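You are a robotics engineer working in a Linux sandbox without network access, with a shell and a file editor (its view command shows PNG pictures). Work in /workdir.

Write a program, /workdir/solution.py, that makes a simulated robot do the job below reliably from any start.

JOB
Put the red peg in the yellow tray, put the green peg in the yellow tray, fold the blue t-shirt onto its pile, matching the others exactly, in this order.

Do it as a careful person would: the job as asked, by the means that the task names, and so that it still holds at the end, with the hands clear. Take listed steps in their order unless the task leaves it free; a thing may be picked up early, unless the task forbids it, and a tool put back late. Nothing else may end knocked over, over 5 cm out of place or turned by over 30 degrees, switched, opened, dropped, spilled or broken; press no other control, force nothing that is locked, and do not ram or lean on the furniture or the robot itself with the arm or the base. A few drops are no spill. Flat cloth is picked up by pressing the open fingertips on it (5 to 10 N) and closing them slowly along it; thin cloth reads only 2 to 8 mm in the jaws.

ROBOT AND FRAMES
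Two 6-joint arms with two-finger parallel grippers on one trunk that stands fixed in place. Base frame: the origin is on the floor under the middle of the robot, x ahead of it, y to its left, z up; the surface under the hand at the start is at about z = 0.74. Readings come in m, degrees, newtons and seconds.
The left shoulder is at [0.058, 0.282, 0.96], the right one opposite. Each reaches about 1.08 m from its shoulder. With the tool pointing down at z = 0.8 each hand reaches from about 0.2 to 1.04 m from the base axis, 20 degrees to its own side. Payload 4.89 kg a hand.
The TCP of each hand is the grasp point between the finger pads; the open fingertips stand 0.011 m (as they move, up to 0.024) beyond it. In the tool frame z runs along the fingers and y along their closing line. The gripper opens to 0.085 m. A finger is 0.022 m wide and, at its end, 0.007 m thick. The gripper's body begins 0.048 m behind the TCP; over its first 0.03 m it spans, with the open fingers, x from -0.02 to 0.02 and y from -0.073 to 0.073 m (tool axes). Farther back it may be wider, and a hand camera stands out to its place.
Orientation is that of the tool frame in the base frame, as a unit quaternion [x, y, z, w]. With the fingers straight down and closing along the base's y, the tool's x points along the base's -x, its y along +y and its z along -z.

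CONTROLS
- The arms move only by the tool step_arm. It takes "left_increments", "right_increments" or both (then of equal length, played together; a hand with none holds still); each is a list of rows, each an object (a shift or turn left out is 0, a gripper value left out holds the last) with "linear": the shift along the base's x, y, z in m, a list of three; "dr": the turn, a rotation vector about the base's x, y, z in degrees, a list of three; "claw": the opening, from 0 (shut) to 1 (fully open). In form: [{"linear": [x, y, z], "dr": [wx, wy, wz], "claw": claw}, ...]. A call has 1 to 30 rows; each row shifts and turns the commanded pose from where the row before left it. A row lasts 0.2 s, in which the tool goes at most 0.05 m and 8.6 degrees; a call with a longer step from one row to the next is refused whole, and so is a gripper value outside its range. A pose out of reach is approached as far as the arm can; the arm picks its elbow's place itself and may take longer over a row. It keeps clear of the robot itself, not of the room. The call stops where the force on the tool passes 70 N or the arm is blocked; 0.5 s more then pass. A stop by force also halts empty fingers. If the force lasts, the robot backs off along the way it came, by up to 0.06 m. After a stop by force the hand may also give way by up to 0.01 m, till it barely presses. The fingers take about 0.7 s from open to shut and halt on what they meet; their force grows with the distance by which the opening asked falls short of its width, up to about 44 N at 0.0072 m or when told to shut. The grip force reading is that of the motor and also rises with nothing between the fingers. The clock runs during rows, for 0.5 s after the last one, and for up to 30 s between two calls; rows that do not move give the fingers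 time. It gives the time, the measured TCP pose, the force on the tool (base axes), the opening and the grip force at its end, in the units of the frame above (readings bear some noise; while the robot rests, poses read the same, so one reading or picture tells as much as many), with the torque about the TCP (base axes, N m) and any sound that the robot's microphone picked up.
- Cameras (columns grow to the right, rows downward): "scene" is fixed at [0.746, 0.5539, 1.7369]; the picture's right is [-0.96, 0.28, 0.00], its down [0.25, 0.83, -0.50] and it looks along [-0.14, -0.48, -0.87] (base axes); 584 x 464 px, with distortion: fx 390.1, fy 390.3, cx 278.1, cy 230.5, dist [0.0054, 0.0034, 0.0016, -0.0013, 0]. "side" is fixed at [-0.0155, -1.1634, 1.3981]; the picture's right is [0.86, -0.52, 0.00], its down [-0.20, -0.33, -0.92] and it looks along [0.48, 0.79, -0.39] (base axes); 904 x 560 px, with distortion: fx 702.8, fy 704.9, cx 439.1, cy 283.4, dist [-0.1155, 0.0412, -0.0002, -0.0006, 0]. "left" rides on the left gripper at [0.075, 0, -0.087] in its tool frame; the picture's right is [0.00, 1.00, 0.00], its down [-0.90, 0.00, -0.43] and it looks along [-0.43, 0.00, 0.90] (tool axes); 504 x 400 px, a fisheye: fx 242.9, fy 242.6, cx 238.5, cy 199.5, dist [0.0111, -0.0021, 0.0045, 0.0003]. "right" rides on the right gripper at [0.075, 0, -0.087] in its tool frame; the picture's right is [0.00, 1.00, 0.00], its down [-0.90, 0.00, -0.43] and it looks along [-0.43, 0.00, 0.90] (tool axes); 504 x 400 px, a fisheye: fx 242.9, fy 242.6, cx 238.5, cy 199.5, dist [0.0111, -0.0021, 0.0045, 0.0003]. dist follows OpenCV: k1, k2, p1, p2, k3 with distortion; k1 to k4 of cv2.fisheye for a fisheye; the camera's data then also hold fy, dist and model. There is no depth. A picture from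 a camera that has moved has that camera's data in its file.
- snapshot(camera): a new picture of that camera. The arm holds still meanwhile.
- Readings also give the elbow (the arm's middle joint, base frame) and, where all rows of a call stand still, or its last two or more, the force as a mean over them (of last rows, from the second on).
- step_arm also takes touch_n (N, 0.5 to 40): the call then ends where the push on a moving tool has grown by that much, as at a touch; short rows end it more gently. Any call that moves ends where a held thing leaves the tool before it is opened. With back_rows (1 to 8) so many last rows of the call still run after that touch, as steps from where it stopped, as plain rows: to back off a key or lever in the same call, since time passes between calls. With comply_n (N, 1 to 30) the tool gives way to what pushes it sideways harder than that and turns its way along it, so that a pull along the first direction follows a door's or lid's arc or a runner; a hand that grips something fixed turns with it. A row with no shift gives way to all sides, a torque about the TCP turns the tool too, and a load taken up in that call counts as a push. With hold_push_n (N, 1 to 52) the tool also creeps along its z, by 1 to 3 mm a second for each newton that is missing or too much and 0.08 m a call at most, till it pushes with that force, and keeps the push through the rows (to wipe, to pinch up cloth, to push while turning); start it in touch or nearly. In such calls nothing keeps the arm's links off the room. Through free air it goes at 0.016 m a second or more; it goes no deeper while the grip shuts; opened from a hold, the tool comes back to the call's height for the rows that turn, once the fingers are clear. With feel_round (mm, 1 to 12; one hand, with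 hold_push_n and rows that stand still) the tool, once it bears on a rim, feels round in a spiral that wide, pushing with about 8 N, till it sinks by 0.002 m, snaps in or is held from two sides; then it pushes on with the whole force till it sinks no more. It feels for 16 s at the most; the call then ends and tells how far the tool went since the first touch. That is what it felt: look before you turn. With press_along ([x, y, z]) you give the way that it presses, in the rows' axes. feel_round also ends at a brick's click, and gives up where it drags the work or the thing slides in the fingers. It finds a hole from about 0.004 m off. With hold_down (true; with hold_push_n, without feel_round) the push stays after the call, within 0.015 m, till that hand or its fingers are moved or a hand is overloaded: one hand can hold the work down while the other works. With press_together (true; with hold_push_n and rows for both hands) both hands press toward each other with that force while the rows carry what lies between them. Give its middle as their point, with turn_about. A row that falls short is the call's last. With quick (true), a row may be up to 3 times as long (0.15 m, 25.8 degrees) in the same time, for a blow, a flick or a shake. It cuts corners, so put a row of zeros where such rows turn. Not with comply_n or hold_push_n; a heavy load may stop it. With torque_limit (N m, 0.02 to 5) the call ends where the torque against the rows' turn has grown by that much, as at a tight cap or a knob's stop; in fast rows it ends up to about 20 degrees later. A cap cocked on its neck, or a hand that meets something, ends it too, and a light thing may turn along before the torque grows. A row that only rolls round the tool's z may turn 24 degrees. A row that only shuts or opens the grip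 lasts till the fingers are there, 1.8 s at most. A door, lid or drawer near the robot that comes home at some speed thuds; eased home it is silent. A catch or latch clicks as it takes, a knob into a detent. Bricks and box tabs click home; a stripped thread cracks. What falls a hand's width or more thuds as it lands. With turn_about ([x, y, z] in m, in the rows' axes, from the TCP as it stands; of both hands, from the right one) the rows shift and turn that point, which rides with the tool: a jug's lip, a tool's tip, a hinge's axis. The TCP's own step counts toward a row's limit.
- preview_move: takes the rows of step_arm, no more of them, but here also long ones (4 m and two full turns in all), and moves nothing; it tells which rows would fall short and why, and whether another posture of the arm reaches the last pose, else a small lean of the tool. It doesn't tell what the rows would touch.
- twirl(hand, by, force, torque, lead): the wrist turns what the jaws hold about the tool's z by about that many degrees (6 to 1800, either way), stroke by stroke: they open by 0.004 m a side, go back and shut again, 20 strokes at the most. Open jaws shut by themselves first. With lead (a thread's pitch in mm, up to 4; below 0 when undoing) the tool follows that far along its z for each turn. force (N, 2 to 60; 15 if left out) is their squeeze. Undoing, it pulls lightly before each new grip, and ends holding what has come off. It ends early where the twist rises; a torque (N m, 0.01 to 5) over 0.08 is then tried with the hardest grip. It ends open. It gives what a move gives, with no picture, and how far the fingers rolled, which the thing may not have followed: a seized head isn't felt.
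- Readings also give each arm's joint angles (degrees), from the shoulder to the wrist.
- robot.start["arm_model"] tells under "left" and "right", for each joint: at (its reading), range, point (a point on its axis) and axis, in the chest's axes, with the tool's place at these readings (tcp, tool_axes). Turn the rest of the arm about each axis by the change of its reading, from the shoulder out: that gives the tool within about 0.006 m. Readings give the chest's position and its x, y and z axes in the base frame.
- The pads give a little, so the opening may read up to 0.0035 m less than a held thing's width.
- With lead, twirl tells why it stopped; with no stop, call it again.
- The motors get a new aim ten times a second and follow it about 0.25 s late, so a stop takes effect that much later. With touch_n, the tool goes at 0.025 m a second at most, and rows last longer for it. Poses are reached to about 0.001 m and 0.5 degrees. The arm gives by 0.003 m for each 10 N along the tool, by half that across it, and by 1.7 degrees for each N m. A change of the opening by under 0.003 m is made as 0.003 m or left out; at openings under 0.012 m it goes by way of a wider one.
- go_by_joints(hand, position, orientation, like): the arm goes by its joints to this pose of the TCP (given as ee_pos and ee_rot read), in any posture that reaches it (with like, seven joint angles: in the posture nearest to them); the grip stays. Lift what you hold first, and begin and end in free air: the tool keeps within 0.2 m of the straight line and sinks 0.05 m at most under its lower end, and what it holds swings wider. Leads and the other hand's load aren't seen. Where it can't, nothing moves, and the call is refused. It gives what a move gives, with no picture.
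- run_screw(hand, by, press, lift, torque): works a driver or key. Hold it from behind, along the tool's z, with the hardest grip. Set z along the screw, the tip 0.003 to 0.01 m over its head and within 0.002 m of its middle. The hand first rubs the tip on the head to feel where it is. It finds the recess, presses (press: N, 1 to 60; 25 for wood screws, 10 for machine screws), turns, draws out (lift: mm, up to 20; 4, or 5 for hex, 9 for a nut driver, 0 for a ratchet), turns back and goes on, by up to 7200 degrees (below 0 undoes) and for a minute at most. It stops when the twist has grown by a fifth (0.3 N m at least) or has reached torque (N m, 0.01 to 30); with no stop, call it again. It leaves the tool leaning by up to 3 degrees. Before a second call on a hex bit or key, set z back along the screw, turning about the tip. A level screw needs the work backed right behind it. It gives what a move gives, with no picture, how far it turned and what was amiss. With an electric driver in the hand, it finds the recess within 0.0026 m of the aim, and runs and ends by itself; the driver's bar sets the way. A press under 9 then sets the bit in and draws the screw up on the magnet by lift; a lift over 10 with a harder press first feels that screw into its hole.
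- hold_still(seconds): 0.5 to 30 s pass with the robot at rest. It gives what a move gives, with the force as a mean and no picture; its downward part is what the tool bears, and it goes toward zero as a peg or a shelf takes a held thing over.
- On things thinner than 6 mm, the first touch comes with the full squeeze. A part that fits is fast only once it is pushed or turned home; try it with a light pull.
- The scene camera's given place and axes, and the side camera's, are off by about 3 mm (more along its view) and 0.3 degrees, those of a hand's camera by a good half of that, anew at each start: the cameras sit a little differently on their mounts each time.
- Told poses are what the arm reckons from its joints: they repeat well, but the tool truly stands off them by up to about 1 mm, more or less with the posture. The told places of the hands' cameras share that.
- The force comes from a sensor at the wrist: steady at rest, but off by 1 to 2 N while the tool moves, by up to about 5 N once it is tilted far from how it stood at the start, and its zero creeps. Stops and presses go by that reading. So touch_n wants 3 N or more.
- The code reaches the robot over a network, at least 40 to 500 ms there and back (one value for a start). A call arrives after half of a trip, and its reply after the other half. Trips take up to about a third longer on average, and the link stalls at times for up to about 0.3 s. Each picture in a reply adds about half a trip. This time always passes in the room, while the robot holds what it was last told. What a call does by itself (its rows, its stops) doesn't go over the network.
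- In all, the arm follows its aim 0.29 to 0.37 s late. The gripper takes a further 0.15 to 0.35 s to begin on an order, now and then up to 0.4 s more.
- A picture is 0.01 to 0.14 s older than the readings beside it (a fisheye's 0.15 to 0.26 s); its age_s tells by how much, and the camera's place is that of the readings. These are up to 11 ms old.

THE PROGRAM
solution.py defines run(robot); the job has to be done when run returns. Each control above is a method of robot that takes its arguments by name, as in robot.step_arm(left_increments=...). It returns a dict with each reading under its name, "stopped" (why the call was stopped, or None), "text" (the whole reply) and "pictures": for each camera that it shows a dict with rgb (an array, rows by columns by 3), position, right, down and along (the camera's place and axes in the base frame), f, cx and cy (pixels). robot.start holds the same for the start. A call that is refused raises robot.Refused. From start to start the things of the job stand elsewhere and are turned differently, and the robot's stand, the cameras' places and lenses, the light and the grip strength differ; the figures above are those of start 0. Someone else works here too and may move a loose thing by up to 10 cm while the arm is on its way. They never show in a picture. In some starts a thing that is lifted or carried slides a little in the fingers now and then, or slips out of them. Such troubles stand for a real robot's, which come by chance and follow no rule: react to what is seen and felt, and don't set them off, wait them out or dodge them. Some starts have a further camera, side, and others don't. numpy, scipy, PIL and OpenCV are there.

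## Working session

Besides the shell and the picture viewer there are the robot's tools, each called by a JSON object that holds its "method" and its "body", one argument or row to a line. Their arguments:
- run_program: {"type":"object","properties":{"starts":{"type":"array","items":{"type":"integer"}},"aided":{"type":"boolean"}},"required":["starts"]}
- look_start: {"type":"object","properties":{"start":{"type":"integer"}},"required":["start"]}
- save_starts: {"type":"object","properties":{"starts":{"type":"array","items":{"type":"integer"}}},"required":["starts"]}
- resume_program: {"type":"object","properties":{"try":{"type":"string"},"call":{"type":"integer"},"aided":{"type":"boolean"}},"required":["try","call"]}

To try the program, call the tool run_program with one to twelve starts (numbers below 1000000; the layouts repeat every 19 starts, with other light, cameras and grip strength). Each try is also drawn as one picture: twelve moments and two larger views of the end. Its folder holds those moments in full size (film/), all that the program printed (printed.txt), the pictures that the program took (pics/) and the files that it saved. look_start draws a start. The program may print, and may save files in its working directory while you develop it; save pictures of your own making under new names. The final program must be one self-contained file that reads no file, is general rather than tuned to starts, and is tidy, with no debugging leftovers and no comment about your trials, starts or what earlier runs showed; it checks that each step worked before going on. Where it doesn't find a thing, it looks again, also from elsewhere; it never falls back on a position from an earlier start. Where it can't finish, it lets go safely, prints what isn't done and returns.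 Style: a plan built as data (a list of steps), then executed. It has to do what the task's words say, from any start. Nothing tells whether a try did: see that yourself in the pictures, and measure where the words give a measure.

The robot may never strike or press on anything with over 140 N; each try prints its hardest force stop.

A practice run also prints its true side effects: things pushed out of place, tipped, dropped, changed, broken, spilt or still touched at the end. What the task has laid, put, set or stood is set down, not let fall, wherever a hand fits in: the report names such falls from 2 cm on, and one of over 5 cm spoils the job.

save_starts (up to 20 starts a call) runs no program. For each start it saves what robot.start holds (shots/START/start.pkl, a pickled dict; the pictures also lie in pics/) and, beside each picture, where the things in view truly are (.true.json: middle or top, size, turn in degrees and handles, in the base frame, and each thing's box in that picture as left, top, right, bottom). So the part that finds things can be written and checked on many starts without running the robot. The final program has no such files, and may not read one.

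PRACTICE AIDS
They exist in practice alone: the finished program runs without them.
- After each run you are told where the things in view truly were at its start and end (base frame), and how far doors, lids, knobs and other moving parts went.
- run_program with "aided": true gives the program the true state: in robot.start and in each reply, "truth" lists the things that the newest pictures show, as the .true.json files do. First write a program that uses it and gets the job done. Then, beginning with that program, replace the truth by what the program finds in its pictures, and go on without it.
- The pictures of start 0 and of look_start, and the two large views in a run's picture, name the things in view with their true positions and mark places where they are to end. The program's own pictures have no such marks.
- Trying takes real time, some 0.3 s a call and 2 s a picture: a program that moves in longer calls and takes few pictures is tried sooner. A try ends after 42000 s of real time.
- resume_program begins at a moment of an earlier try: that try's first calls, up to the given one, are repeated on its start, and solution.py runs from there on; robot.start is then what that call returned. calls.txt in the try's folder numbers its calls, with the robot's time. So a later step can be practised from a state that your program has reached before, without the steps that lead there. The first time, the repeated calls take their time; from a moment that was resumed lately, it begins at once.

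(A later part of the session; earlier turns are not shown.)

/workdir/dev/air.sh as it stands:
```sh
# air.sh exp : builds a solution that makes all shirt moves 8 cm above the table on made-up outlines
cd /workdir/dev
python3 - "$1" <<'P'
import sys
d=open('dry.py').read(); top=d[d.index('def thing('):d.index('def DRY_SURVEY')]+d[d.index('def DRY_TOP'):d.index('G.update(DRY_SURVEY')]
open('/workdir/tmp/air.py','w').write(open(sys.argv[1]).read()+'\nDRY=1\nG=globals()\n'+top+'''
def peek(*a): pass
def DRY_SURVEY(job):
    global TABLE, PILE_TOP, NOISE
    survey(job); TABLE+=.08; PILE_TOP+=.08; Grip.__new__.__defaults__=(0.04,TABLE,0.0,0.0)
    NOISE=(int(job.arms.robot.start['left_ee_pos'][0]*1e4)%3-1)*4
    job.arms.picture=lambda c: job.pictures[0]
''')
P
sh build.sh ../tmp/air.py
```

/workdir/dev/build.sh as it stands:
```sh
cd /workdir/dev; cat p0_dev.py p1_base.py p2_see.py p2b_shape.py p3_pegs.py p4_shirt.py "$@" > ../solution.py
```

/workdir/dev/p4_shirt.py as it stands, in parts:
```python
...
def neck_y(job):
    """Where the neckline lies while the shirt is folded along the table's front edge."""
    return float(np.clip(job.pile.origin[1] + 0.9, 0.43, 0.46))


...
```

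{"method": "run_program", "body": {
  "starts": [0,1,17,4,9,16],
  "aided": true
}}

```text
start 0: the program ran to its end; ended at 123 s after 42 calls; force stops 0; side effects: none; picture: runs/016_start0/film.png
truly, at the start (base frame, m): red peg middle [0.707, 0.401, 0.748], turned 88.0 degrees; peg tray top [0.78, -0.44, 0.744], turned -90.0 degrees; green peg middle [0.77, 0.426, 0.748], turned 123.0 degrees; blue t-shirt middle [0.582, 0.017, 0.749], its own corners (two of the hem, then the upper outer ends) [[0.611, -0.001, 0.767], [0.553, 0.109, 0.75], [0.649, -0.08, 0.771], [0.55, 0.338, 0.741]], the middle of its top edge [0.744, 0.006, 0.742], 43% lying open; folded blue t-shirt middle [0.514, -0.444, 0.769], turned -88.0 degrees; folded blue t-shirt middle [0.532, -0.449, 0.749], turned -91.0 degrees
truly, at the end (base frame, m): red peg middle [0.707, 0.401, 0.748], turned 88.0 degrees; peg tray top [0.78, -0.44, 0.744], turned -90.0 degrees; green peg middle [0.77, 0.426, 0.748], turned 123.0 degrees; blue t-shirt middle [0.582, 0.017, 0.749], its own corners (two of the hem, then the upper outer ends) [[0.611, -0.001, 0.767], [0.553, 0.109, 0.75], [0.649, -0.08, 0.771], [0.55, 0.338, 0.741]], the middle of its top edge [0.744, 0.006, 0.742], 43% lying open; folded blue t-shirt middle [0.514, -0.444, 0.769], turned -88.0 degrees; folded blue t-shirt middle [0.532, -0.449, 0.749], turned -91.0 degrees

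start 1: the program ran to its end; ended at 139 s after 45 calls; force stops 0; side effects: none; picture: runs/016_start1/film.png
truly, at the start (base frame, m): red peg middle [0.635, 0.483, 0.748], turned 136.0 degrees; peg tray top [0.73, -0.39, 0.744], turned -90.0 degrees; green peg middle [0.414, 0.593, 0.748], turned 102.0 degrees; blue t-shirt middle [0.478, 0.073, 0.749], its own corners (two of the hem, then the upper outer ends) [[0.502, 0.048, 0.767], [0.474, 0.169, 0.75], [0.518, -0.038, 0.771], [0.531, 0.392, 0.741]], the middle of its top edge [0.633, 0.021, 0.742], 44% lying open; yellow tray middle [0.73, -0.39, 0.755], turned -90.0 degrees; folded blue t-shirt middle [0.471, -0.409, 0.769], turned -87.0 degrees; folded blue t-shirt middle [0.488, -0.413, 0.749], turned -89.0 degrees
truly, at the end (base frame, m): red peg middle [0.635, 0.483, 0.748], turned 136.0 degrees; peg tray top [0.73, -0.39, 0.744], turned -90.0 degrees; green peg middle [0.414, 0.593, 0.748], turned 102.0 degrees; blue t-shirt middle [0.478, 0.073, 0.749], its own corners (two of the hem, then the upper outer ends) [[0.502, 0.048, 0.767], [0.474, 0.169, 0.75], [0.518, -0.038, 0.771], [0.531, 0.392, 0.741]], the middle of its top edge [0.633, 0.021, 0.742], 44% lying open; folded blue t-shirt middle [0.471, -0.409, 0.769], turned -87.0 degrees; folded blue t-shirt middle [0.488, -0.413, 0.749], turned -89.0 degrees; yellow tray middle [0.73, -0.39, 0.755], turned -90.0 degrees

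start 17: the program ran to its end; ended at 139 s after 41 calls; force stops 0; side effects: none; picture: runs/016_start17/film.png
truly, at the start (base frame, m): red peg middle [0.526, 0.402, 0.748], turned 40.0 degrees; peg tray top [0.78, -0.44, 0.744], turned -90.0 degrees; green peg middle [0.637, 0.355, 0.748], turned -42.0 degrees; blue t-shirt middle [0.476, 0.002, 0.749], its own corners (two of the hem, then the upper outer ends) [[0.501, -0.022, 0.767], [0.465, 0.098, 0.75], [0.522, -0.106, 0.771], [0.507, 0.323, 0.741]], the middle of its top edge [0.633, -0.04, 0.742], 44% lying open; folded blue t-shirt middle [0.52, -0.443, 0.769], turned -88.0 degrees; folded blue t-shirt middle [0.537, -0.448, 0.749], turned -90.0 degrees
truly, at the end (base frame, m): red peg middle [0.526, 0.402, 0.748], turned 40.0 degrees; peg tray top [0.78, -0.44, 0.744], turned -90.0 degrees; green peg middle [0.637, 0.355, 0.748], turned -42.0 degrees; blue t-shirt middle [0.476, 0.002, 0.749], its own corners (two of the hem, then the upper outer ends) [[0.501, -0.022, 0.767], [0.465, 0.098, 0.75], [0.522, -0.106, 0.771], [0.507, 0.323, 0.741]], the middle of its top edge [0.633, -0.04, 0.742], 44% lying open; folded blue t-shirt middle [0.52, -0.443, 0.769], turned -88.0 degrees; folded blue t-shirt middle [0.537, -0.448, 0.749], turned -90.0 degrees

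start 4: the program ran to its end; ended at 142 s after 45 calls; force stops 0; side effects: none; picture: runs/016_start4/film.png
truly, at the start (base frame, m): red peg middle [0.721, 0.437, 0.748], turned 94.0 degrees; peg tray top [0.88, -0.49, 0.744], turned -90.0 degrees; green peg middle [0.907, 0.302, 0.748], turned -121.0 degrees; blue t-shirt middle [0.64, -0.028, 0.749], its own corners (two of the hem, then the upper outer ends) [[0.663, -0.054, 0.767], [0.637, 0.068, 0.75], [0.677, -0.141, 0.771], [0.698, 0.289, 0.741]], the middle of its top edge [0.793, -0.084, 0.742], 44% lying open; folded blue t-shirt middle [0.611, -0.525, 0.769], turned -91.0 degrees; folded blue t-shirt middle [0.628, -0.534, 0.749], turned -94.0 degrees
truly, at the end (base frame, m): red peg middle [0.721, 0.437, 0.748], turned 94.0 degrees; peg tray top [0.88, -0.49, 0.744], turned -90.0 degrees; green peg middle [0.907, 0.302, 0.748], turned -121.0 degrees; blue t-shirt middle [0.64, -0.028, 0.749], its own corners (two of the hem, then the upper outer ends) [[0.663, -0.054, 0.767], [0.637, 0.068, 0.75], [0.677, -0.141, 0.771], [0.698, 0.289, 0.741]], the middle of its top edge [0.793, -0.084, 0.742], 44% lying open; folded blue t-shirt middle [0.611, -0.525, 0.769], turned -91.0 degrees; folded blue t-shirt middle [0.628, -0.534, 0.749], turned -94.0 degrees

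start 9: the program ran to its end; ended at 131 s after 41 calls; force stops 0; side effects: none; picture: runs/016_start9/film.png
truly, at the start (base frame, m): red peg middle [0.679, 0.383, 0.748], turned 59.0 degrees; peg tray top [0.83, -0.49, 0.744], turned -90.0 degrees; green peg middle [0.528, 0.368, 0.748], turned 20.0 degrees; blue t-shirt middle [0.555, -0.041, 0.749], its own corners (two of the hem, then the upper outer ends) [[0.582, -0.063, 0.767], [0.537, 0.054, 0.75], [0.61, -0.146, 0.771], [0.562, 0.282, 0.741]], the middle of its top edge [0.715, -0.071, 0.742], 44% lying open; folded blue t-shirt middle [0.56, -0.519, 0.769], turned -87.0 degrees; folded blue t-shirt middle [0.577, -0.522, 0.749], turned -89.0 degrees; yellow tray middle [0.83, -0.49, 0.755], turned -90.0 degrees
truly, at the end (base frame, m): red peg middle [0.679, 0.383, 0.748], turned 59.0 degrees; peg tray top [0.83, -0.49, 0.744], turned -90.0 degrees; green peg middle [0.528, 0.368, 0.748], turned 20.0 degrees; blue t-shirt middle [0.555, -0.041, 0.749], its own corners (two of the hem, then the upper outer ends) [[0.582, -0.063, 0.767], [0.537, 0.054, 0.75], [0.61, -0.146, 0.771], [0.562, 0.282, 0.741]], the middle of its top edge [0.715, -0.071, 0.742], 44% lying open; folded blue t-shirt middle [0.56, -0.519, 0.769], turned -87.0 degrees; folded blue t-shirt middle [0.577, -0.522, 0.749], turned -89.0 degrees

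start 16: the program ran to its end; ended at 160 s after 52 calls; force stops 0; side effects: none; picture: runs/016_start16/film.png
truly, at the start (base frame, m): red peg middle [0.656, 0.27, 0.748], turned 175.0 degrees; peg tray top [0.88, -0.54, 0.744], turned -90.0 degrees; green peg middle [0.849, 0.316, 0.748], turned 49.0 degrees; blue t-shirt middle [0.621, -0.107, 0.749], its own corners (two of the hem, then the upper outer ends) [[0.647, -0.13, 0.767], [0.607, -0.012, 0.75], [0.671, -0.214, 0.771], [0.643, 0.215, 0.741]], the middle of its top edge [0.779, -0.145, 0.742], 44% lying open; folded blue t-shirt middle [0.616, -0.575, 0.769], turned -87.0 degrees; folded blue t-shirt middle [0.632, -0.578, 0.749], turned -89.0 degrees; yellow tray middle [0.88, -0.54, 0.755], turned -90.0 degrees
truly, at the end (base frame, m): red peg middle [0.656, 0.27, 0.748], turned 175.0 degrees; peg tray top [0.88, -0.54, 0.744], turned -90.0 degrees; green peg middle [0.849, 0.316, 0.748], turned 49.0 degrees; blue t-shirt middle [0.621, -0.107, 0.749], its own corners (two of the hem, then the upper outer ends) [[0.647, -0.13, 0.767], [0.607, -0.012, 0.75], [0.671, -0.214, 0.771], [0.643, 0.215, 0.741]], the middle of its top edge [0.779, -0.145, 0.742], 44% lying open; folded blue t-shirt middle [0.616, -0.575, 0.769], turned -87.0 degrees; folded blue t-shirt middle [0.632, -0.578, 0.749], turned -89.0 degrees
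```

```bash
cd /workdir; for s in 0 1 17 4 9 16; do echo "== $s"; grep -v '^     T ' runs/016_start$s/log.txt | grep -B1 -E 'SHORT|Error|Unfin|stop=[^N]' | cut -c1-330; done; grep -v '^     T ' runs/016_start17/log.txt | sed -n '/STAGE fold_in_half/,$p' | cut -c1-200
```

```text
== 0
   bundle [0.528 0.091] -90.0 hem [0.294 0.   ] lengths [[0.0, 0.354], [0.0, 0.354], [0.0, 0.354], [0.0, 0.354], [0.0, 0.354]] widths [[-0.141, 0.141], [-0.141, 0.141], [-0.141, 0.141]]
   note failed TypeError("unsupported operand type(s) for -: 'NoneType' and 'float'")
== 1
   bundle [0.527 0.098] -90.0 hem [0.294 0.   ] lengths [[0.0, 0.344], [0.0, 0.347], [0.0, 0.352], [0.0, 0.354], [0.0, 0.354]] widths [[-0.141, 0.141], [-0.141, 0.141], [-0.141, 0.141]]
   note failed TypeError("unsupported operand type(s) for -: 'NoneType' and 'float'")
--
   bundle [0.527 0.218] -90.0 hem [0.294 0.   ] lengths [[0.0, 0.354], [0.0, 0.354], [0.0, 0.354], [0.0, 0.354], [0.0, 0.354]] widths [[-0.141, 0.141], [-0.141, 0.141], [-0.141, 0.141]]
   note failed TypeError("unsupported operand type(s) for -: 'NoneType' and 'float'")
== 17
   bundle [0.503 0.094] -93.7 hem [ 0.294 -0.   ] lengths [[0.001, 0.355], [-0.001, 0.354], [0.001, 0.356], [0.001, 0.355], [0.001, 0.356]] widths [[-0.142, 0.14], [-0.142, 0.141], [-0.14, 0.142]]
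   note failed TypeError("unsupported operand type(s) for -: 'NoneType' and 'float'")
--
41 [look_at_pile<lay_on_pile] t=138.8 rows=12 wall=8 stop=None | l [0.547, 0.201, 1.149] Fz 0.1 w 0.085 ff 0.0 | r [0.561, -0.446, 1.142] Fz -0.4 w 0.085 ff 0.1
   note failed TypeError("unsupported operand type(s) for -: 'NoneType' and 'float'")
== 4
   bundle [0.589 0.071] -86.1 hem [0.295 0.   ] lengths [[0.001, 0.356], [0.0, 0.355], [0.0, 0.355], [0.0, 0.355], [0.0, 0.354]] widths [[-0.139, 0.14], [-0.14, 0.14], [-0.142, 0.141]]
   note failed TypeError("unsupported operand type(s) for -: 'NoneType' and 'float'")
--
   bundle [0.577 0.219] -85.9 hem [0.293 0.   ] lengths [[0.002, 0.354], [0.001, 0.353], [0.001, 0.353], [-0.002, 0.353], [0.0, 0.352]] widths [[-0.141, 0.142], [-0.142, 0.141], [-0.141, 0.141]]
   note failed TypeError("unsupported operand type(s) for -: 'NoneType' and 'float'")
== 9
   bundle [0.527 0.068] -90.0 hem [0.294 0.   ] lengths [[0.0, 0.354], [0.0, 0.354], [0.0, 0.354], [0.0, 0.354], [0.0, 0.354]] widths [[-0.141, 0.141], [-0.141, 0.141], [-0.141, 0.141]]
   note failed TypeError("unsupported operand type(s) for -: 'NoneType' and 'float'")
== 16
   bundle [0.535 0.071] -93.7 hem [ 0.294 -0.   ] lengths [[0.0, 0.354], [0.0, 0.355], [0.0, 0.355], [-0.001, 0.354], [0.0, 0.355]] widths [[-0.142, 0.14], [-0.142, 0.14], [-0.14, 0.142]]
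   note failed TypeError("unsupported operand type(s) for -: 'NoneType' and 'float'")
--
   bundle [0.546 0.22 ] -93.9 hem [ 0.294 -0.   ] lengths [[-0.001, 0.353], [-0.001, 0.354], [0.0, 0.354], [0.001, 0.353], [0.001, 0.354]] widths [[-0.14, 0.139], [-0.14, 0.14], [-0.14, 0.142]]
   note failed TypeError("unsupported operand type(s) for -: 'NoneType' and 'float'")
STAGE fold_in_half
26 [overview<look_at_shirt<fold_in_half] t=86.7 rows=11 wall=8 stop=None | l [0.598, 0.302, 1.33] Fz 0.9 w 0.085 ff 0.1 | r [0.6, -0.282, 1.332] Fz -0.8 w 0.085 ff 0.0
   strip [0.528 0.456] 86.2 0.98 [86.1, 86.1] [-0.  0.] widths [[-0.14, 0.142], [-0.141, 0.141], [-0.141, 0.141], [-0.139, 0.141], [-0.141, 0.141]]
      left corner [-0.01  -0.139] start [-0.04  -0.122] end [-0.663 -0.12 ] hem -0.656
      right corner [-0.012  0.139] start [-0.042  0.122] end [-0.661  0.12 ] hem -0.656
   scoop left [0.666 0.436] -34 lean 0
   scoop right [0.388 0.453] 26 lean 16
27 [carry<scoop<fold_in_half] t=91.8 rows=19 wall=10 stop=None | l [0.655, 0.425, 0.883] Fz 0.3 w 0.0425 ff 0.0 | r [0.389, 0.435, 0.888] Fz -0.5 w 0.0425 ff 0.1
28 [carry<scoop<fold_in_half] t=93.5 rows=3 wall=4 stop=None | l [0.656, 0.425, 0.843] Fz 0.8 w 0.0425 ff 0.0 | r [0.39, 0.434, 0.848] Fz 0.4 w 0.0425 ff 0.1
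29 [scoop<fold_in_half] t=96.5 rows=4 wall=6 stop=None | l [0.649, 0.416, 0.845] Fz 0.8 w 0.0 ff 34.6 | r [0.394, 0.424, 0.849] Fz -0.3 w 0.0 ff 32.3
30 [carry<fold_in_half] t=100.9 rows=15 wall=12 stop=None | l [0.637, 0.148, 1.134] Fz 0.1 w 0.0 ff 35.0 | r [0.377, 0.147, 1.13] Fz 0.8 w 0.0 ff 33.0
31 [carry<fold_in_half] t=105.2 rows=14 wall=12 stop=None | l [0.599, -0.212, 0.863] Fz 1.4 w 0.0 ff 34.8 | r [0.363, -0.198, 0.866] Fz 0.0 w 0.0 ff 32.3
32 [release<fold_in_half] t=107.6 rows=3 wall=6 stop=None | l [0.586, -0.196, 0.933] Fz -0.6 w 0.0347 ff 0.0 | r [0.363, -0.198, 0.936] Fz 0.1 w 0.0347 ff 0.0
STAGE slide_bundle
STAGE bring_pile_near
   push 0.0
STAGE lay_on_pile
33 [overview<look_at_shirt<see_bundle] t=111.5 rows=14 wall=8 stop=None | l [0.596, 0.302, 1.33] Fz 0.5 w 0.085 ff 0.2 | r [0.6, -0.281, 1.333] Fz 0.3 w 0.085 ff 0.1
   bundle [0.503 0.094] -93.7 hem [ 0.294 -0.   ] lengths [[0.001, 0.355], [-0.001, 0.354], [0.001, 0.356], [0.001, 0.355], [0.001, 0.356]] widths [[-0.142, 0.14], [-0.142, 0.141], [-0.14, 0.142]]
   note failed TypeError("unsupported operand type(s) for -: 'NoneType' and 'float'")
   scoop left [ 0.626 -0.19 ] -94 lean 0
   scoop right [ 0.344 -0.172] -94 lean 0
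34 [carry<scoop<lay_on_pile] t=115.8 rows=14 wall=9 stop=None | l [0.585, -0.185, 0.885] Fz 1.4 w 0.0605 ff 0.1 | r [0.382, -0.177, 0.888] Fz 0.5 w 0.0605 ff 0.0
35 [carry<scoop<lay_on_pile] t=117.6 rows=3 wall=4 stop=None | l [0.585, -0.185, 0.844] Fz 1.0 w 0.0605 ff 0.1 | r [0.382, -0.176, 0.848] Fz 0.4 w 0.0605 ff 0.1
36 [scoop<lay_on_pile] t=121.0 rows=7 wall=7 stop=None | l [0.564, -0.185, 0.85] Fz 0.7 w 0.0 ff 32.7 | r [0.402, -0.177, 0.853] Fz 0.4 w 0.0 ff 33.2
37 [carry<lay_on_pile] t=124.4 rows=11 wall=10 stop=None | l [0.577, 0.001, 1.228] Fz 0.6 w 0.0 ff 33.4 | r [0.413, 0.008, 1.231] Fz 0.1 w 0.0 ff 32.9
38 [carry<lay_on_pile] t=128.6 rows=15 wall=13 stop=None | l [0.318, -0.364, 1.206] Fz 0.3 w 0.0 ff 33.4 | r [0.328, -0.537, 1.21] Fz 0.2 w 0.0 ff 33.4
39 [carry<lay_on_pile] t=132.6 rows=14 wall=11 stop=None | l [0.593, -0.352, 0.899] Fz 0.0 w 0.0 ff 32.3 | r [0.601, -0.532, 0.903] Fz 0.3 w 0.0 ff 33.5
40 [release<lay_on_pile] t=135.2 rows=3 wall=7 stop=None | l [0.561, -0.325, 0.961] Fz 0.3 w 0.0503 ff 0.0 | r [0.582, -0.544, 0.964] Fz -0.7 w 0.0503 ff 0.0
41 [look_at_pile<lay_on_pile] t=138.8 rows=12 wall=8 stop=None | l [0.547, 0.201, 1.149] Fz 0.1 w 0.085 ff 0.0 | r [0.561, -0.446, 1.142] Fz -0.4 w 0.085 ff 0.1
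   note failed TypeError("unsupported operand type(s) for -: 'NoneType' and 'float'")
STAGE put_pile_back
```

```bash
cd /workdir/dev && sed -i 's/job.pile.origin\[1\] + 0.9, 0.43, 0.46/job.pile.origin[1] + 0.88, 0.415, 0.45/' p4_shirt.py && sh build.sh e11.py && cd .. && python3 dev/dry.py 0 1 17 4 9 16 2>&1 | tail -30
grep -c DRY=1 solution.py
```

```text
start 0
  t 120.2
start 1
  call 55 fold_in_half carry 944  clear 0.022 (5, 6)
  call 78 lay_on_pile carry 1052  clear 0.018 (5, 6)
  call 80 lay_on_pile carry 1058  clear 0.014 (5, 6)
  t 133.4
start 17
  call 68 lay_on_pile scoop 1039  clear 0.017 (5, 6)
  call 69 lay_on_pile tighten 745  clear 0.017 (5, 6)
  call 71 lay_on_pile carry 1052  clear 0.025 (5, 6)
  call 73 lay_on_pile carry 1058  clear 0.026 (5, 6)
  t 121.0
start 4
  call 49 fold_in_half carry 741  clear 0.034 (3, 6)
  call 80 lay_on_pile carry 1058  clear 0.037 (5, 6)
  t 131.2
start 9
  t 120.6
start 16
  call 49 fold_in_half carry 741  clear 0.032 (3, 6)
  t 151.6
0
```

{"method": "run_program", "body": {
  "starts": [0,1,17,4,9,16],
  "aided": true
}}

```text
start 0: the program ran to its end; ended at 256 s after 141 calls; force stops 0; side effects: none; picture: runs/017_start0/film.png
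truly, at the start (base frame, m): red peg middle [0.707, 0.401, 0.748], turned 88.0 degrees; peg tray top [0.78, -0.44, 0.744], turned -90.0 degrees; green peg middle [0.77, 0.426, 0.748], turned 123.0 degrees; blue t-shirt middle [0.582, 0.017, 0.749], its own corners (two of the hem, then the upper outer ends) [[0.611, -0.001, 0.767], [0.553, 0.109, 0.75], [0.649, -0.08, 0.771], [0.55, 0.338, 0.741]], the middle of its top edge [0.744, 0.006, 0.742], 43% lying open; folded blue t-shirt middle [0.514, -0.444, 0.769], turned -88.0 degrees; folded blue t-shirt middle [0.532, -0.449, 0.749], turned -91.0 degrees
truly, at the end (base frame, m): red peg middle [0.781, -0.466, 0.752], turned -2.0 degrees; peg tray top [0.78, -0.44, 0.744], turned -90.0 degrees; green peg middle [0.781, -0.418, 0.752], turned -179.0 degrees; blue t-shirt middle [0.5, -0.448, 0.792], its own corners (two of the hem, then the upper outer ends) [[0.647, -0.395, 0.789], [0.66, -0.502, 0.786], [0.524, -0.577, 0.794], [0.525, -0.324, 0.799]], the middle of its top edge [0.676, -0.444, 0.781], 27% lying open; folded blue t-shirt middle [0.514, -0.444, 0.769], turned -88.0 degrees; folded blue t-shirt middle [0.532, -0.449, 0.749], turned -91.0 degrees; yellow tray middle [0.78, -0.44, 0.755], turned -90.0 degrees

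start 1: the program ran to its end; ended at 286 s after 147 calls; force stops 0; side effects: none; picture: runs/017_start1/film.png
truly, at the start (base frame, m): red peg middle [0.635, 0.483, 0.748], turned 136.0 degrees; peg tray top [0.73, -0.39, 0.744], turned -90.0 degrees; green peg middle [0.414, 0.593, 0.748], turned 102.0 degrees; blue t-shirt middle [0.478, 0.073, 0.749], its own corners (two of the hem, then the upper outer ends) [[0.502, 0.048, 0.767], [0.474, 0.169, 0.75], [0.518, -0.038, 0.771], [0.531, 0.392, 0.741]], the middle of its top edge [0.633, 0.021, 0.742], 44% lying open; yellow tray middle [0.73, -0.39, 0.755], turned -90.0 degrees; folded blue t-shirt middle [0.471, -0.409, 0.769], turned -87.0 degrees; folded blue t-shirt middle [0.488, -0.413, 0.749], turned -89.0 degrees
truly, at the end (base frame, m): red peg middle [0.729, -0.414, 0.752], turned 179.0 degrees; peg tray top [0.73, -0.39, 0.744], turned -90.0 degrees; green peg middle [0.729, -0.365, 0.752], turned 179.0 degrees; blue t-shirt middle [0.463, -0.414, 0.793], its own corners (two of the hem, then the upper outer ends) [[0.6, -0.339, 0.795], [0.627, -0.48, 0.784], [0.534, -0.537, 0.8], [0.507, -0.332, 0.8]], the middle of its top edge [0.635, -0.413, 0.781], 29% lying open; folded blue t-shirt middle [0.471, -0.409, 0.769], turned -87.0 degrees; folded blue t-shirt middle [0.488, -0.413, 0.749], turned -89.0 degrees; yellow tray middle [0.73, -0.39, 0.755], turned -90.0 degrees

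start 17: the program ran to its end; ended at 298 s after 129 calls; force stops 0; side effects: none; picture: runs/017_start17/film.png
truly, at the start (base frame, m): red peg middle [0.526, 0.402, 0.748], turned 40.0 degrees; peg tray top [0.78, -0.44, 0.744], turned -90.0 degrees; green peg middle [0.637, 0.355, 0.748], turned -42.0 degrees; blue t-shirt middle [0.476, 0.002, 0.749], its own corners (two of the hem, then the upper outer ends) [[0.501, -0.022, 0.767], [0.465, 0.098, 0.75], [0.522, -0.106, 0.771], [0.507, 0.323, 0.741]], the middle of its top edge [0.633, -0.04, 0.742], 44% lying open; folded blue t-shirt middle [0.52, -0.443, 0.769], turned -88.0 degrees; folded blue t-shirt middle [0.537, -0.448, 0.749], turned -90.0 degrees
truly, at the end (base frame, m): red peg middle [0.777, -0.464, 0.752], turned 1.0 degrees; peg tray top [0.78, -0.44, 0.744], turned -90.0 degrees; green peg middle [0.78, -0.417, 0.752], turned 0.0 degrees; blue t-shirt middle [0.439, -0.445, 0.797], its own corners (two of the hem, then the upper outer ends) [[0.581, -0.364, 0.797], [0.37, -0.357, 0.785], [0.511, -0.569, 0.78], [0.37, -0.321, 0.789]], the middle of its top edge [0.664, -0.455, 0.781], 30% lying open; folded blue t-shirt middle [0.52, -0.443, 0.769], turned -88.0 degrees; folded blue t-shirt middle [0.537, -0.448, 0.749], turned -90.0 degrees

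start 4: the program ran to its end; ended at 273 s after 149 calls; force stops 0; side effects: none; picture: runs/017_start4/film.png
truly, at the start (base frame, m): red peg middle [0.721, 0.437, 0.748], turned 94.0 degrees; peg tray top [0.88, -0.49, 0.744], turned -90.0 degrees; green peg middle [0.907, 0.302, 0.748], turned -121.0 degrees; blue t-shirt middle [0.64, -0.028, 0.749], its own corners (two of the hem, then the upper outer ends) [[0.663, -0.054, 0.767], [0.637, 0.068, 0.75], [0.677, -0.141, 0.771], [0.698, 0.289, 0.741]], the middle of its top edge [0.793, -0.084, 0.742], 44% lying open; folded blue t-shirt middle [0.611, -0.525, 0.769], turned -91.0 degrees; folded blue t-shirt middle [0.628, -0.534, 0.749], turned -94.0 degrees
truly, at the end (base frame, m): red peg middle [0.879, -0.516, 0.752], turned -179.0 degrees; peg tray top [0.88, -0.49, 0.744], turned -90.0 degrees; green peg middle [0.878, -0.466, 0.752], turned 179.0 degrees; blue t-shirt middle [0.597, -0.533, 0.794], its own corners (two of the hem, then the upper outer ends) [[0.741, -0.485, 0.79], [0.751, -0.594, 0.788], [0.663, -0.658, 0.799], [0.621, -0.39, 0.789]], the middle of its top edge [0.737, -0.548, 0.793], 27% lying open; folded blue t-shirt middle [0.611, -0.525, 0.769], turned -91.0 degrees; folded blue t-shirt middle [0.628, -0.534, 0.749], turned -94.0 degrees

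start 9: the program ran to its end; ended at 272 s after 130 calls; force stops 0; side effects: none; picture: runs/017_start9/film.png
truly, at the start (base frame, m): red peg middle [0.679, 0.383, 0.748], turned 59.0 degrees; peg tray top [0.83, -0.49, 0.744], turned -90.0 degrees; green peg middle [0.528, 0.368, 0.748], turned 20.0 degrees; blue t-shirt middle [0.555, -0.041, 0.749], its own corners (two of the hem, then the upper outer ends) [[0.582, -0.063, 0.767], [0.537, 0.054, 0.75], [0.61, -0.146, 0.771], [0.562, 0.282, 0.741]], the middle of its top edge [0.715, -0.071, 0.742], 44% lying open; folded blue t-shirt middle [0.56, -0.519, 0.769], turned -87.0 degrees; folded blue t-shirt middle [0.577, -0.522, 0.749], turned -89.0 degrees; yellow tray middle [0.83, -0.49, 0.755], turned -90.0 degrees
truly, at the end (base frame, m): red peg middle [0.829, -0.515, 0.752], turned -2.0 degrees; peg tray top [0.83, -0.49, 0.744], turned -90.0 degrees; green peg middle [0.828, -0.467, 0.752], turned 0.0 degrees; blue t-shirt middle [0.544, -0.523, 0.794], its own corners (two of the hem, then the upper outer ends) [[0.686, -0.413, 0.8], [0.693, -0.576, 0.787], [0.565, -0.671, 0.793], [0.53, -0.443, 0.788]], the middle of its top edge [0.693, -0.526, 0.785], 28% lying open; folded blue t-shirt middle [0.56, -0.519, 0.769], turned -87.0 degrees; folded blue t-shirt middle [0.577, -0.522, 0.749], turned -89.0 degrees

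start 16: the program ran to its end; ended at 287 s after 150 calls; force stops 0; side effects: none; picture: runs/017_start16/film.png
truly, at the start (base frame, m): red peg middle [0.656, 0.27, 0.748], turned 175.0 degrees; peg tray top [0.88, -0.54, 0.744], turned -90.0 degrees; green peg middle [0.849, 0.316, 0.748], turned 49.0 degrees; blue t-shirt middle [0.621, -0.107, 0.749], its own corners (two of the hem, then the upper outer ends) [[0.647, -0.13, 0.767], [0.607, -0.012, 0.75], [0.671, -0.214, 0.771], [0.643, 0.215, 0.741]], the middle of its top edge [0.779, -0.145, 0.742], 44% lying open; folded blue t-shirt middle [0.616, -0.575, 0.769], turned -87.0 degrees; folded blue t-shirt middle [0.632, -0.578, 0.749], turned -89.0 degrees; yellow tray middle [0.88, -0.54, 0.755], turned -90.0 degrees
truly, at the end (base frame, m): red peg middle [0.88, -0.571, 0.752], turned 180.0 degrees; peg tray top [0.88, -0.54, 0.744], turned -90.0 degrees; green peg middle [0.879, -0.517, 0.752], turned 1.0 degrees; blue t-shirt middle [0.594, -0.58, 0.792], its own corners (two of the hem, then the upper outer ends) [[0.725, -0.456, 0.792], [0.724, -0.674, 0.788], [0.636, -0.688, 0.8], [0.657, -0.509, 0.784]], the middle of its top edge [0.777, -0.552, 0.781], 31% lying open; folded blue t-shirt middle [0.613, -0.568, 0.769], turned -85.0 degrees; folded blue t-shirt middle [0.63, -0.562, 0.749], turned -87.0 degrees
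```

```bash
cd /workdir; for s in 0 1 4; do echo "== $s"; grep -v '^     T ' runs/017_start$s/log.txt | sed -n '/STAGE fold_in_half/,$p' | cut -c1-260; done
```

```text
== 0
STAGE fold_in_half
104 [overview<look_at_shirt<fold_in_half] t=200.4 rows=11 wall=19 stop=None | l [0.598, 0.301, 1.331] Fz -0.5 w 0.0852 ff 0.0 | r [0.599, -0.277, 1.33] Fz 0.1 w 0.0852 ff 0.0
105 snap left
106 snap right
107 snap side
   strip [0.53  0.429] 88.2 0.93 [90.0, 90.0] [0.    0.002] widths [[-0.146, 0.147], [-0.136, 0.138], [-0.136, 0.138], [-0.138, 0.138], [-0.136, 0.141]]
      left corner [-0.017 -0.143] start [-0.039 -0.116] end [-0.668 -0.108] hem -0.654
      right corner [-0.005  0.146] start [-0.027  0.119] end [-0.671  0.108] hem -0.654
   scoop left [0.675 0.412] -50 lean 0
   scoop right [0.386 0.424] 50 lean 0
108 [carry<scoop<fold_in_half] t=205.6 rows=19 wall=12 stop=None | l [0.662, 0.404, 0.803] Fz -0.1 w 0.042 ff 0.0 | r [0.398, 0.418, 0.803] Fz 0.0 w 0.0416 ff 0.1
109 [carry<scoop<fold_in_half] t=206.9 rows=3 wall=31 stop=None | l [0.663, 0.404, 0.765] Fz 4.3 w 0.042 ff 0.7 | r [0.398, 0.418, 0.764] Fz 4.0 w 0.042 ff 0.3
110 snap left
111 snap right
112 [scoop<fold_in_half] t=214.0 rows=4 wall=363 stop=None | l [0.654, 0.397, 0.768] Fz 6.9 w 0.0048 ff 8.7 | r [0.406, 0.411, 0.767] Fz 4.4 w 0.0036 ff 43.4
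113 [tighten<scoop<fold_in_half] t=215.2 rows=1 wall=60 stop=None | l [0.654, 0.398, 0.771] Fz -0.5 w 0.0044 ff 8.5 | r [0.407, 0.411, 0.767] Fz 4.6 w 0.0036 ff 43.7
114 [carry<fold_in_half] t=219.3 rows=16 wall=197 stop=None | l [0.658, 0.129, 1.053] Fz -0.7 w 0.004 ff 6.2 | r [0.404, 0.121, 1.057] Fz 0.2 w 0.0032 ff 43.9
115 snap side
116 [carry<fold_in_half] t=223.4 rows=15 wall=176 stop=None | l [0.638, -0.237, 0.783] Fz 0.9 w 0.004 ff 5.7 | r [0.424, -0.237, 0.784] Fz 0.6 w 0.0032 ff 43.9
117 snap side
118 [release<fold_in_half] t=225.5 rows=3 wall=77 stop=None | l [0.625, -0.222, 0.853] Fz -0.4 w 0.0348 ff 0.1 | r [0.424, -0.238, 0.853] Fz 0.2 w 0.0352 ff 0.1
STAGE slide_bundle
STAGE bring_pile_near
   push 0.0
STAGE lay_on_pile
119 [overview<look_at_shirt<see_bundle] t=229.3 rows=15 wall=10 stop=None | l [0.598, 0.302, 1.33] Fz -0.2 w 0.0852 ff 0.1 | r [0.6, -0.275, 1.33] Fz 0.3 w 0.0852 ff 0.2
120 snap left
121 snap right
122 snap side
   bundle [0.537 0.072] -90.6 hem [ 0.296 -0.001] lengths [[0.007, 0.314], [0.003, 0.344], [-0.002, 0.331], [-0.001, 0.331], [0.002, 0.32]] widths [[-0.143, 0.136], [-0.136, 0.138], [-0.14, 0.139]]
   neck by print [ 0.33  -0.007]
   pile Box([0.5095, -0.4473], 1.1, [0.3538, 0.2803]) -> Box([0.5098, -0.4464], 0.9, [0.3535, 0.2791])
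   scoop left [ 0.67  -0.208] -91 lean 0
   scoop right [ 0.392 -0.205] -91 lean 0
123 [carry<scoop<lay_on_pile] t=234.0 rows=16 wall=11 stop=None | l [0.648, -0.207, 0.803] Fz 0.5 w 0.0552 ff 0.1 | r [0.412, -0.2, 0.803] Fz 0.9 w 0.0552 ff 0.1
124 [carry<scoop<lay_on_pile] t=235.4 rows=3 wall=41 stop=None | l [0.648, -0.208, 0.766] Fz 7.9 w 0.056 ff 2.0 | r [0.413, -0.2, 0.764] Fz 4.0 w 0.0556 ff 0.7
125 snap left
126 snap right
127 [scoop<lay_on_pile] t=238.7 rows=6 wall=213 stop=None | l [0.635, -0.207, 0.77] Fz 6.8 w 0.0096 ff 43.6 | r [0.428, -0.2, 0.771] Fz 9.8 w 0.0092 ff 43.3
128 snap side
129 [carry<lay_on_pile] t=241.9 rows=11 wall=200 stop=None | l [0.63, -0.018, 1.151] Fz -1.1 w 0.0092 ff 42.1 | r [0.434, -0.012, 1.151] Fz -0.9 w 0.0088 ff 41.0
130 snap side
131 [carry<lay_on_pile] t=245.8 rows=15 wall=258 stop=None | l [0.318, -0.353, 1.131] Fz -0.3 w 0.0088 ff 40.4 | r [0.323, -0.546, 1.13] Fz 0.0 w 0.0084 ff 39.4
132 snap scene
133 snap side
134 [carry<lay_on_pile] t=249.8 rows=14 wall=238 stop=None | l [0.594, -0.343, 0.821] Fz 2.1 w 0.0088 ff 39.4 | r [0.6, -0.547, 0.821] Fz 2.0 w 0.0084 ff 39.3
135 snap scene
136 snap side
137 [release<lay_on_pile] t=252.1 rows=3 wall=94 stop=None | l [0.563, -0.316, 0.882] Fz 0.0 w 0.0508 ff 0.1 | r [0.58, -0.559, 0.882] Fz 0.2 w 0.05 ff 0.0
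138 [look_at_pile<lay_on_pile] t=255.4 rows=12 wall=21 stop=None | l [0.547, 0.2, 1.149] Fz -0.3 w 0.0852 ff 0.1 | r [0.559, -0.44, 1.14] Fz 0.0 w 0.0848 ff 0.1
139 snap right
140 snap scene
141 snap side
   on pile Box([0.5098, -0.4464], 0.9, [0.3535, 0.2791]) [-0.177 -0.151] [0.172 0.137] neck [ 0.146 -0.013]
STAGE put_pile_back
== 1
STAGE fold_in_half
104 [overview<look_at_shirt<fold_in_half] t=211.3 rows=11 wall=30 stop=None | l [0.601, 0.298, 1.332] Fz -1.0 w 0.0852 ff 0.0 | r [0.598, -0.278, 1.33] Fz -1.4 w 0.0848 ff 0.0
105 snap left
106 snap right
107 snap side
   strip [0.52 0.45] 91.0 0.93 [88.6, 90.0] [-0.001  0.03 ] widths [[-0.151, 0.168], [-0.143, 0.144], [-0.142, 0.14], [-0.146, 0.137], [-0.136, 0.143]]
      left corner [-0.021 -0.151] start [-0.034 -0.119] end [-0.664 -0.101] hem -0.646
      right corner [-0.007  0.166] start [-0.02   0.134] end [-0.687  0.101] hem -0.646
   scoop left [0.701 0.428] -69 lean 0
   scoop right [0.384 0.446] 67 lean 4
108 [carry<scoop<fold_in_half] t=217.4 rows=20 wall=15 stop=None | l [0.689, 0.421, 0.803] Fz 0.0 w 0.042 ff 0.1 | r [0.396, 0.44, 0.804] Fz -0.2 w 0.0424 ff 0.0
109 [carry<scoop<fold_in_half] t=218.9 rows=3 wall=36 stop=None | l [0.69, 0.42, 0.765] Fz 4.2 w 0.042 ff 0.1 | r [0.396, 0.44, 0.765] Fz 1.8 w 0.0424 ff 0.1
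110 snap left
111 snap right
112 [scoop<fold_in_half] t=226.4 rows=4 wall=374 stop=None | l [0.679, 0.416, 0.767] Fz 5.4 w 0.0048 ff 45.4 | r [0.406, 0.435, 0.767] Fz 2.2 w 0.0032 ff 20.1
113 [carry<fold_in_half] t=231.1 rows=19 wall=190 stop=None | l [0.674, 0.151, 1.058] Fz -0.3 w 0.0044 ff 44.8 | r [0.409, 0.14, 1.063] Fz -1.8 w 0.0028 ff 44.8
114 snap side
115 [carry<fold_in_half] t=235.8 rows=17 wall=168 stop=None | l [0.645, -0.216, 0.784] Fz -0.4 w 0.0044 ff 44.2 | r [0.439, -0.233, 0.784] Fz -1.2 w 0.0028 ff 44.7
116 snap side
117 [release<fold_in_half] t=238.3 rows=3 wall=102 stop=None | l [0.632, -0.201, 0.854] Fz -0.6 w 0.0352 ff 0.0 | r [0.439, -0.233, 0.854] Fz -1.4 w 0.0348 ff 0.1
STAGE slide_bundle
118 [overview<look_at_shirt<see_bundle] t=242.4 rows=15 wall=14 stop=None | l [0.602, 0.298, 1.33] Fz -0.8 w 0.0852 ff 0.0 | r [0.598, -0.279, 1.33] Fz -0.6 w 0.0852 ff 0.1
119 snap left
120 snap right
121 snap side
   bundle [0.564 0.085] -94.1 hem [ 0.281 -0.002] lengths [[0.003, 0.293], [-0.001, 0.319], [-0.003, 0.316], [0.002, 0.327], [0.005, 0.32]] widths [[-0.155, 0.145], [-0.152, 0.155], [-0.15, 0.128]]
   neck by print [ 0.313 -0.03 ]
122 [carry<slide_bundle] t=247.6 rows=15 wall=24 stop=None | l [0.68, 0.025, 0.814] Fz -0.6 w 0.04 ff 0.0 | r [0.441, 0.046, 0.814] Fz 0.0 w 0.0396 ff 0.0
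123 [carry<slide_bundle] t=249.1 rows=3 wall=53 stop=None | l [0.68, 0.025, 0.774] Fz 5.0 w 0.04 ff 0.4 | r [0.441, 0.046, 0.772] Fz 3.4 w 0.04 ff 0.8
124 [carry<slide_bundle] t=251.6 rows=8 wall=123 stop=None | l [0.688, 0.145, 0.834] Fz -0.7 w 0.04 ff 0.0 | r [0.449, 0.165, 0.834] Fz -1.1 w 0.0396 ff 0.1
STAGE bring_pile_near
   push 0.0
STAGE lay_on_pile
125 [overview<look_at_shirt<see_bundle] t=255.3 rows=14 wall=12 stop=None | l [0.601, 0.299, 1.33] Fz -1.2 w 0.0852 ff 0.1 | r [0.599, -0.278, 1.329] Fz -1.4 w 0.0852 ff 0.0
126 snap left
127 snap right
128 snap side
   bundle [0.568 0.199] -93.1 hem [ 0.275 -0.01 ] lengths [[0.007, 0.31], [0.0, 0.327], [-0.002, 0.33], [-0.003, 0.332], [0.002, 0.325]] widths [[-0.15, 0.147], [-0.156, 0.158], [-0.153, 0.141]]
   neck by print [ 0.316 -0.034]
   pile Box([0.4676, -0.4106], 3.2, [0.3529, 0.2792]) -> Box([0.4682, -0.4097], 2.6, [0.3533, 0.2778])
   scoop left [ 0.693 -0.071] -93 lean 0
   scoop right [ 0.399 -0.055] -93 lean 0
129 [carry<scoop<lay_on_pile] t=260.2 rows=14 wall=20 stop=None | l [0.668, -0.07, 0.798] Fz -0.6 w 0.068 ff 0.0 | r [0.426, -0.055, 0.798] Fz -0.3 w 0.0684 ff 0.1
130 [carry<scoop<lay_on_pile] t=261.7 rows=3 wall=62 stop=None | l [0.669, -0.07, 0.761] Fz 5.1 w 0.0684 ff 1.8 | r [0.427, -0.054, 0.761] Fz 5.5 w 0.0688 ff 2.0
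131 snap left
132 snap right
133 [scoop<lay_on_pile] t=265.9 rows=8 wall=300 stop=None | l [0.648, -0.07, 0.769] Fz 5.7 w 0.0076 ff 25.9 | r [0.446, -0.056, 0.768] Fz 7.8 w 0.0104 ff 42.9
134 snap side
135 [carry<lay_on_pile] t=270.3 rows=11 wall=240 stop=None | l [0.651, 0.102, 1.134] Fz -1.8 w 0.0072 ff 24.5 | r [0.462, 0.116, 1.134] Fz -1.7 w 0.01 ff 40.8
136 snap side
137 [carry<lay_on_pile] t=274.7 rows=15 wall=225 stop=None | l [0.285, -0.334, 1.113] Fz -1.6 w 0.0068 ff 23.5 | r [0.292, -0.518, 1.113] Fz -1.7 w 0.0088 ff 37.0
138 snap scene
139 snap side
140 [carry<lay_on_pile] t=279.3 rows=14 wall=305 stop=None | l [0.545, -0.312, 0.817] Fz -1.0 w 0.0068 ff 22.1 | r [0.552, -0.517, 0.817] Fz -0.4 w 0.0088 ff 35.1
141 snap scene
142 snap side
143 [release<lay_on_pile] t=282.1 rows=3 wall=151 stop=None | l [0.515, -0.277, 0.875] Fz -2.3 w 0.05 ff 0.1 | r [0.534, -0.536, 0.874] Fz -1.1 w 0.0504 ff 0.0
144 [look_at_pile<lay_on_pile] t=285.4 rows=12 wall=32 stop=None | l [0.551, 0.198, 1.149] Fz -0.9 w 0.0848 ff 0.1 | r [0.518, -0.406, 1.139] Fz -1.0 w 0.0852 ff 0.1
145 snap right
146 snap scene
147 snap side
   on pile Box([0.4682, -0.4097], 2.6, [0.3533, 0.2778]) [-0.172 -0.163] [0.177 0.155] neck [ 0.148 -0.037]
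STAGE put_pile_back
== 4
STAGE fold_in_half
105 [overview<look_at_shirt<fold_in_half] t=201.2 rows=11 wall=10 stop=None | l [0.6, 0.301, 1.331] Fz 0.8 w 0.0852 ff 0.1 | r [0.601, -0.283, 1.332] Fz 0.2 w 0.0852 ff 0.1
106 snap left
107 snap right
108 snap side
   strip [0.579 0.414] 90.5 0.93 [88.7, 90.0] [-0.  0.] widths [[-0.142, 0.149], [-0.141, 0.14], [-0.14, 0.134], [-0.137, 0.137], [-0.134, 0.138]]
      left corner [-0.009 -0.142] start [-0.031 -0.115] end [-0.668 -0.104] hem -0.648
      right corner [-0.012  0.149] start [-0.034  0.122] end [-0.671  0.104] hem -0.648
   scoop left [0.721 0.403] -51 lean 0
   scoop right [0.43  0.404] 49 lean 0
109 [carry<scoop<fold_in_half] t=206.4 rows=19 wall=13 stop=None | l [0.71, 0.394, 0.804] Fz 1.1 w 0.0424 ff 0.1 | r [0.442, 0.39, 0.804] Fz 1.0 w 0.0424 ff 0.1
110 [carry<scoop<fold_in_half] t=207.7 rows=3 wall=34 stop=None | l [0.71, 0.394, 0.765] Fz 4.8 w 0.0428 ff 0.7 | r [0.442, 0.39, 0.765] Fz 1.1 w 0.0424 ff 0.1
111 snap left
112 snap right
113 [scoop<fold_in_half] t=214.7 rows=4 wall=373 stop=None | l [0.702, 0.388, 0.767] Fz 5.0 w 0.0032 ff 7.9 | r [0.45, 0.383, 0.767] Fz 2.7 w 0.0048 ff 37.3
114 [tighten<scoop<fold_in_half] t=215.8 rows=1 wall=55 stop=None | l [0.702, 0.388, 0.771] Fz 0.4 w 0.0028 ff 6.9 | r [0.45, 0.383, 0.767] Fz 2.7 w 0.0048 ff 37.8
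115 [carry<fold_in_half] t=220.6 rows=16 wall=206 stop=None | l [0.698, 0.118, 1.062] Fz -2.3 w 0.0028 ff 6.7 | r [0.448, 0.096, 1.051] Fz -0.5 w 0.004 ff 37.5
116 snap side
117 [carry<fold_in_half] t=224.8 rows=15 wall=169 stop=None | l [0.675, -0.253, 0.784] Fz 1.2 w 0.0028 ff 7.2 | r [0.462, -0.266, 0.783] Fz 0.8 w 0.004 ff 38.1
118 snap side
119 [release<fold_in_half] t=227.8 rows=3 wall=77 stop=None | l [0.661, -0.237, 0.853] Fz 1.1 w 0.0348 ff 0.0 | r [0.452, -0.277, 0.85] Fz 0.2 w 0.0348 ff 0.0
STAGE slide_bundle
120 [overview<look_at_shirt<see_bundle] t=231.5 rows=15 wall=12 stop=None | l [0.6, 0.302, 1.33] Fz 0.5 w 0.0848 ff 0.0 | r [0.602, -0.284, 1.333] Fz 0.2 w 0.0852 ff 0.1
121 snap left
122 snap right
123 snap side
   bundle [0.581 0.048] -91.7 hem [ 0.282 -0.001] lengths [[0.001, 0.29], [-0.003, 0.294], [-0.006, 0.296], [0.006, 0.333], [0.01, 0.316]] widths [[-0.143, 0.143], [-0.137, 0.147], [-0.139, 0.135]]
   neck by print [ 0.326 -0.007]
124 [carry<slide_bundle] t=236.6 rows=14 wall=14 stop=None | l [0.698, -0.006, 0.814] Fz 0.0 w 0.04 ff 0.1 | r [0.462, -0.003, 0.816] Fz 0.4 w 0.04 ff 0.1
125 [carry<slide_bundle] t=237.9 rows=3 wall=40 stop=None | l [0.698, -0.005, 0.773] Fz 3.5 w 0.04 ff 0.3 | r [0.462, -0.003, 0.774] Fz 3.7 w 0.04 ff 0.6
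126 [carry<slide_bundle] t=240.4 rows=9 wall=115 stop=None | l [0.701, 0.145, 0.834] Fz -0.9 w 0.04 ff 0.0 | r [0.466, 0.147, 0.836] Fz -0.4 w 0.04 ff 0.1
STAGE bring_pile_near
   push 0.0
STAGE lay_on_pile
127 [overview<look_at_shirt<see_bundle] t=244.1 rows=14 wall=12 stop=None | l [0.598, 0.3, 1.33] Fz 1.1 w 0.0852 ff 0.1 | r [0.6, -0.284, 1.332] Fz 0.7 w 0.0848 ff 0.0
128 snap left
129 snap right
130 snap side
   bundle [0.583 0.191] -90.4 hem [ 0.275 -0.008] lengths [[-0.003, 0.296], [-0.003, 0.298], [-0.003, 0.301], [0.005, 0.332], [0.008, 0.318]] widths [[-0.141, 0.143], [-0.138, 0.144], [-0.14, 0.134]]
   neck by print [ 0.326 -0.005]
   pile Box([0.6042, -0.5266], -1.1, [0.3493, 0.2778]) -> Box([0.6053, -0.5269], -0.9, [0.3516, 0.2767])
   scoop left [ 0.716 -0.074] -90 lean 0
   scoop right [ 0.439 -0.072] -90 lean 0
131 [carry<scoop<lay_on_pile] t=248.5 rows=14 wall=24 stop=None | l [0.696, -0.074, 0.802] Fz -1.3 w 0.0552 ff 0.1 | r [0.46, -0.076, 0.804] Fz 0.3 w 0.0548 ff 0.0
132 [carry<scoop<lay_on_pile] t=249.8 rows=3 wall=51 stop=None | l [0.696, -0.074, 0.765] Fz 5.2 w 0.0556 ff 1.5 | r [0.46, -0.076, 0.766] Fz 4.9 w 0.0552 ff 0.5
133 snap left
134 snap right
135 [scoop<lay_on_pile] t=253.7 rows=6 wall=241 stop=None | l [0.682, -0.074, 0.77] Fz 7.4 w 0.0104 ff 36.1 | r [0.475, -0.076, 0.771] Fz 8.8 w 0.0072 ff 27.1
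136 snap side
137 [carry<lay_on_pile] t=256.8 rows=11 wall=212 stop=None | l [0.677, 0.101, 1.136] Fz -1.0 w 0.0096 ff 34.3 | r [0.482, 0.097, 1.138] Fz -0.8 w 0.0072 ff 26.0
138 snap side
139 [carry<lay_on_pile] t=261.7 rows=18 wall=272 stop=None | l [0.428, -0.424, 1.115] Fz -1.3 w 0.0092 ff 32.1 | r [0.43, -0.63, 1.117] Fz -0.3 w 0.0068 ff 25.6
140 snap scene
141 snap side
142 [carry<lay_on_pile] t=265.7 rows=14 wall=182 stop=None | l [0.693, -0.423, 0.819] Fz 1.1 w 0.0092 ff 31.5 | r [0.692, -0.645, 0.82] Fz 0.2 w 0.0068 ff 25.4
143 snap scene
144 snap side
145 [release<lay_on_pile] t=269.2 rows=3 wall=159 stop=None | l [0.663, -0.388, 0.875] Fz 1.4 w 0.0504 ff 0.1 | r [0.673, -0.663, 0.877] Fz 0.4 w 0.0496 ff 0.1
146 [look_at_pile<lay_on_pile] t=272.7 rows=14 wall=10 stop=None | l [0.55, 0.2, 1.15] Fz 0.4 w 0.0852 ff 0.1 | r [0.658, -0.531, 1.142] Fz 0.0 w 0.0852 ff 0.0
147 snap right
148 snap scene
149 snap side
   on pile Box([0.6053, -0.5269], -0.9, [0.3516, 0.2767]) [-0.177 -0.152] [0.174 0.144] neck [ 0.153 -0.01 ]
STAGE put_pile_back
```

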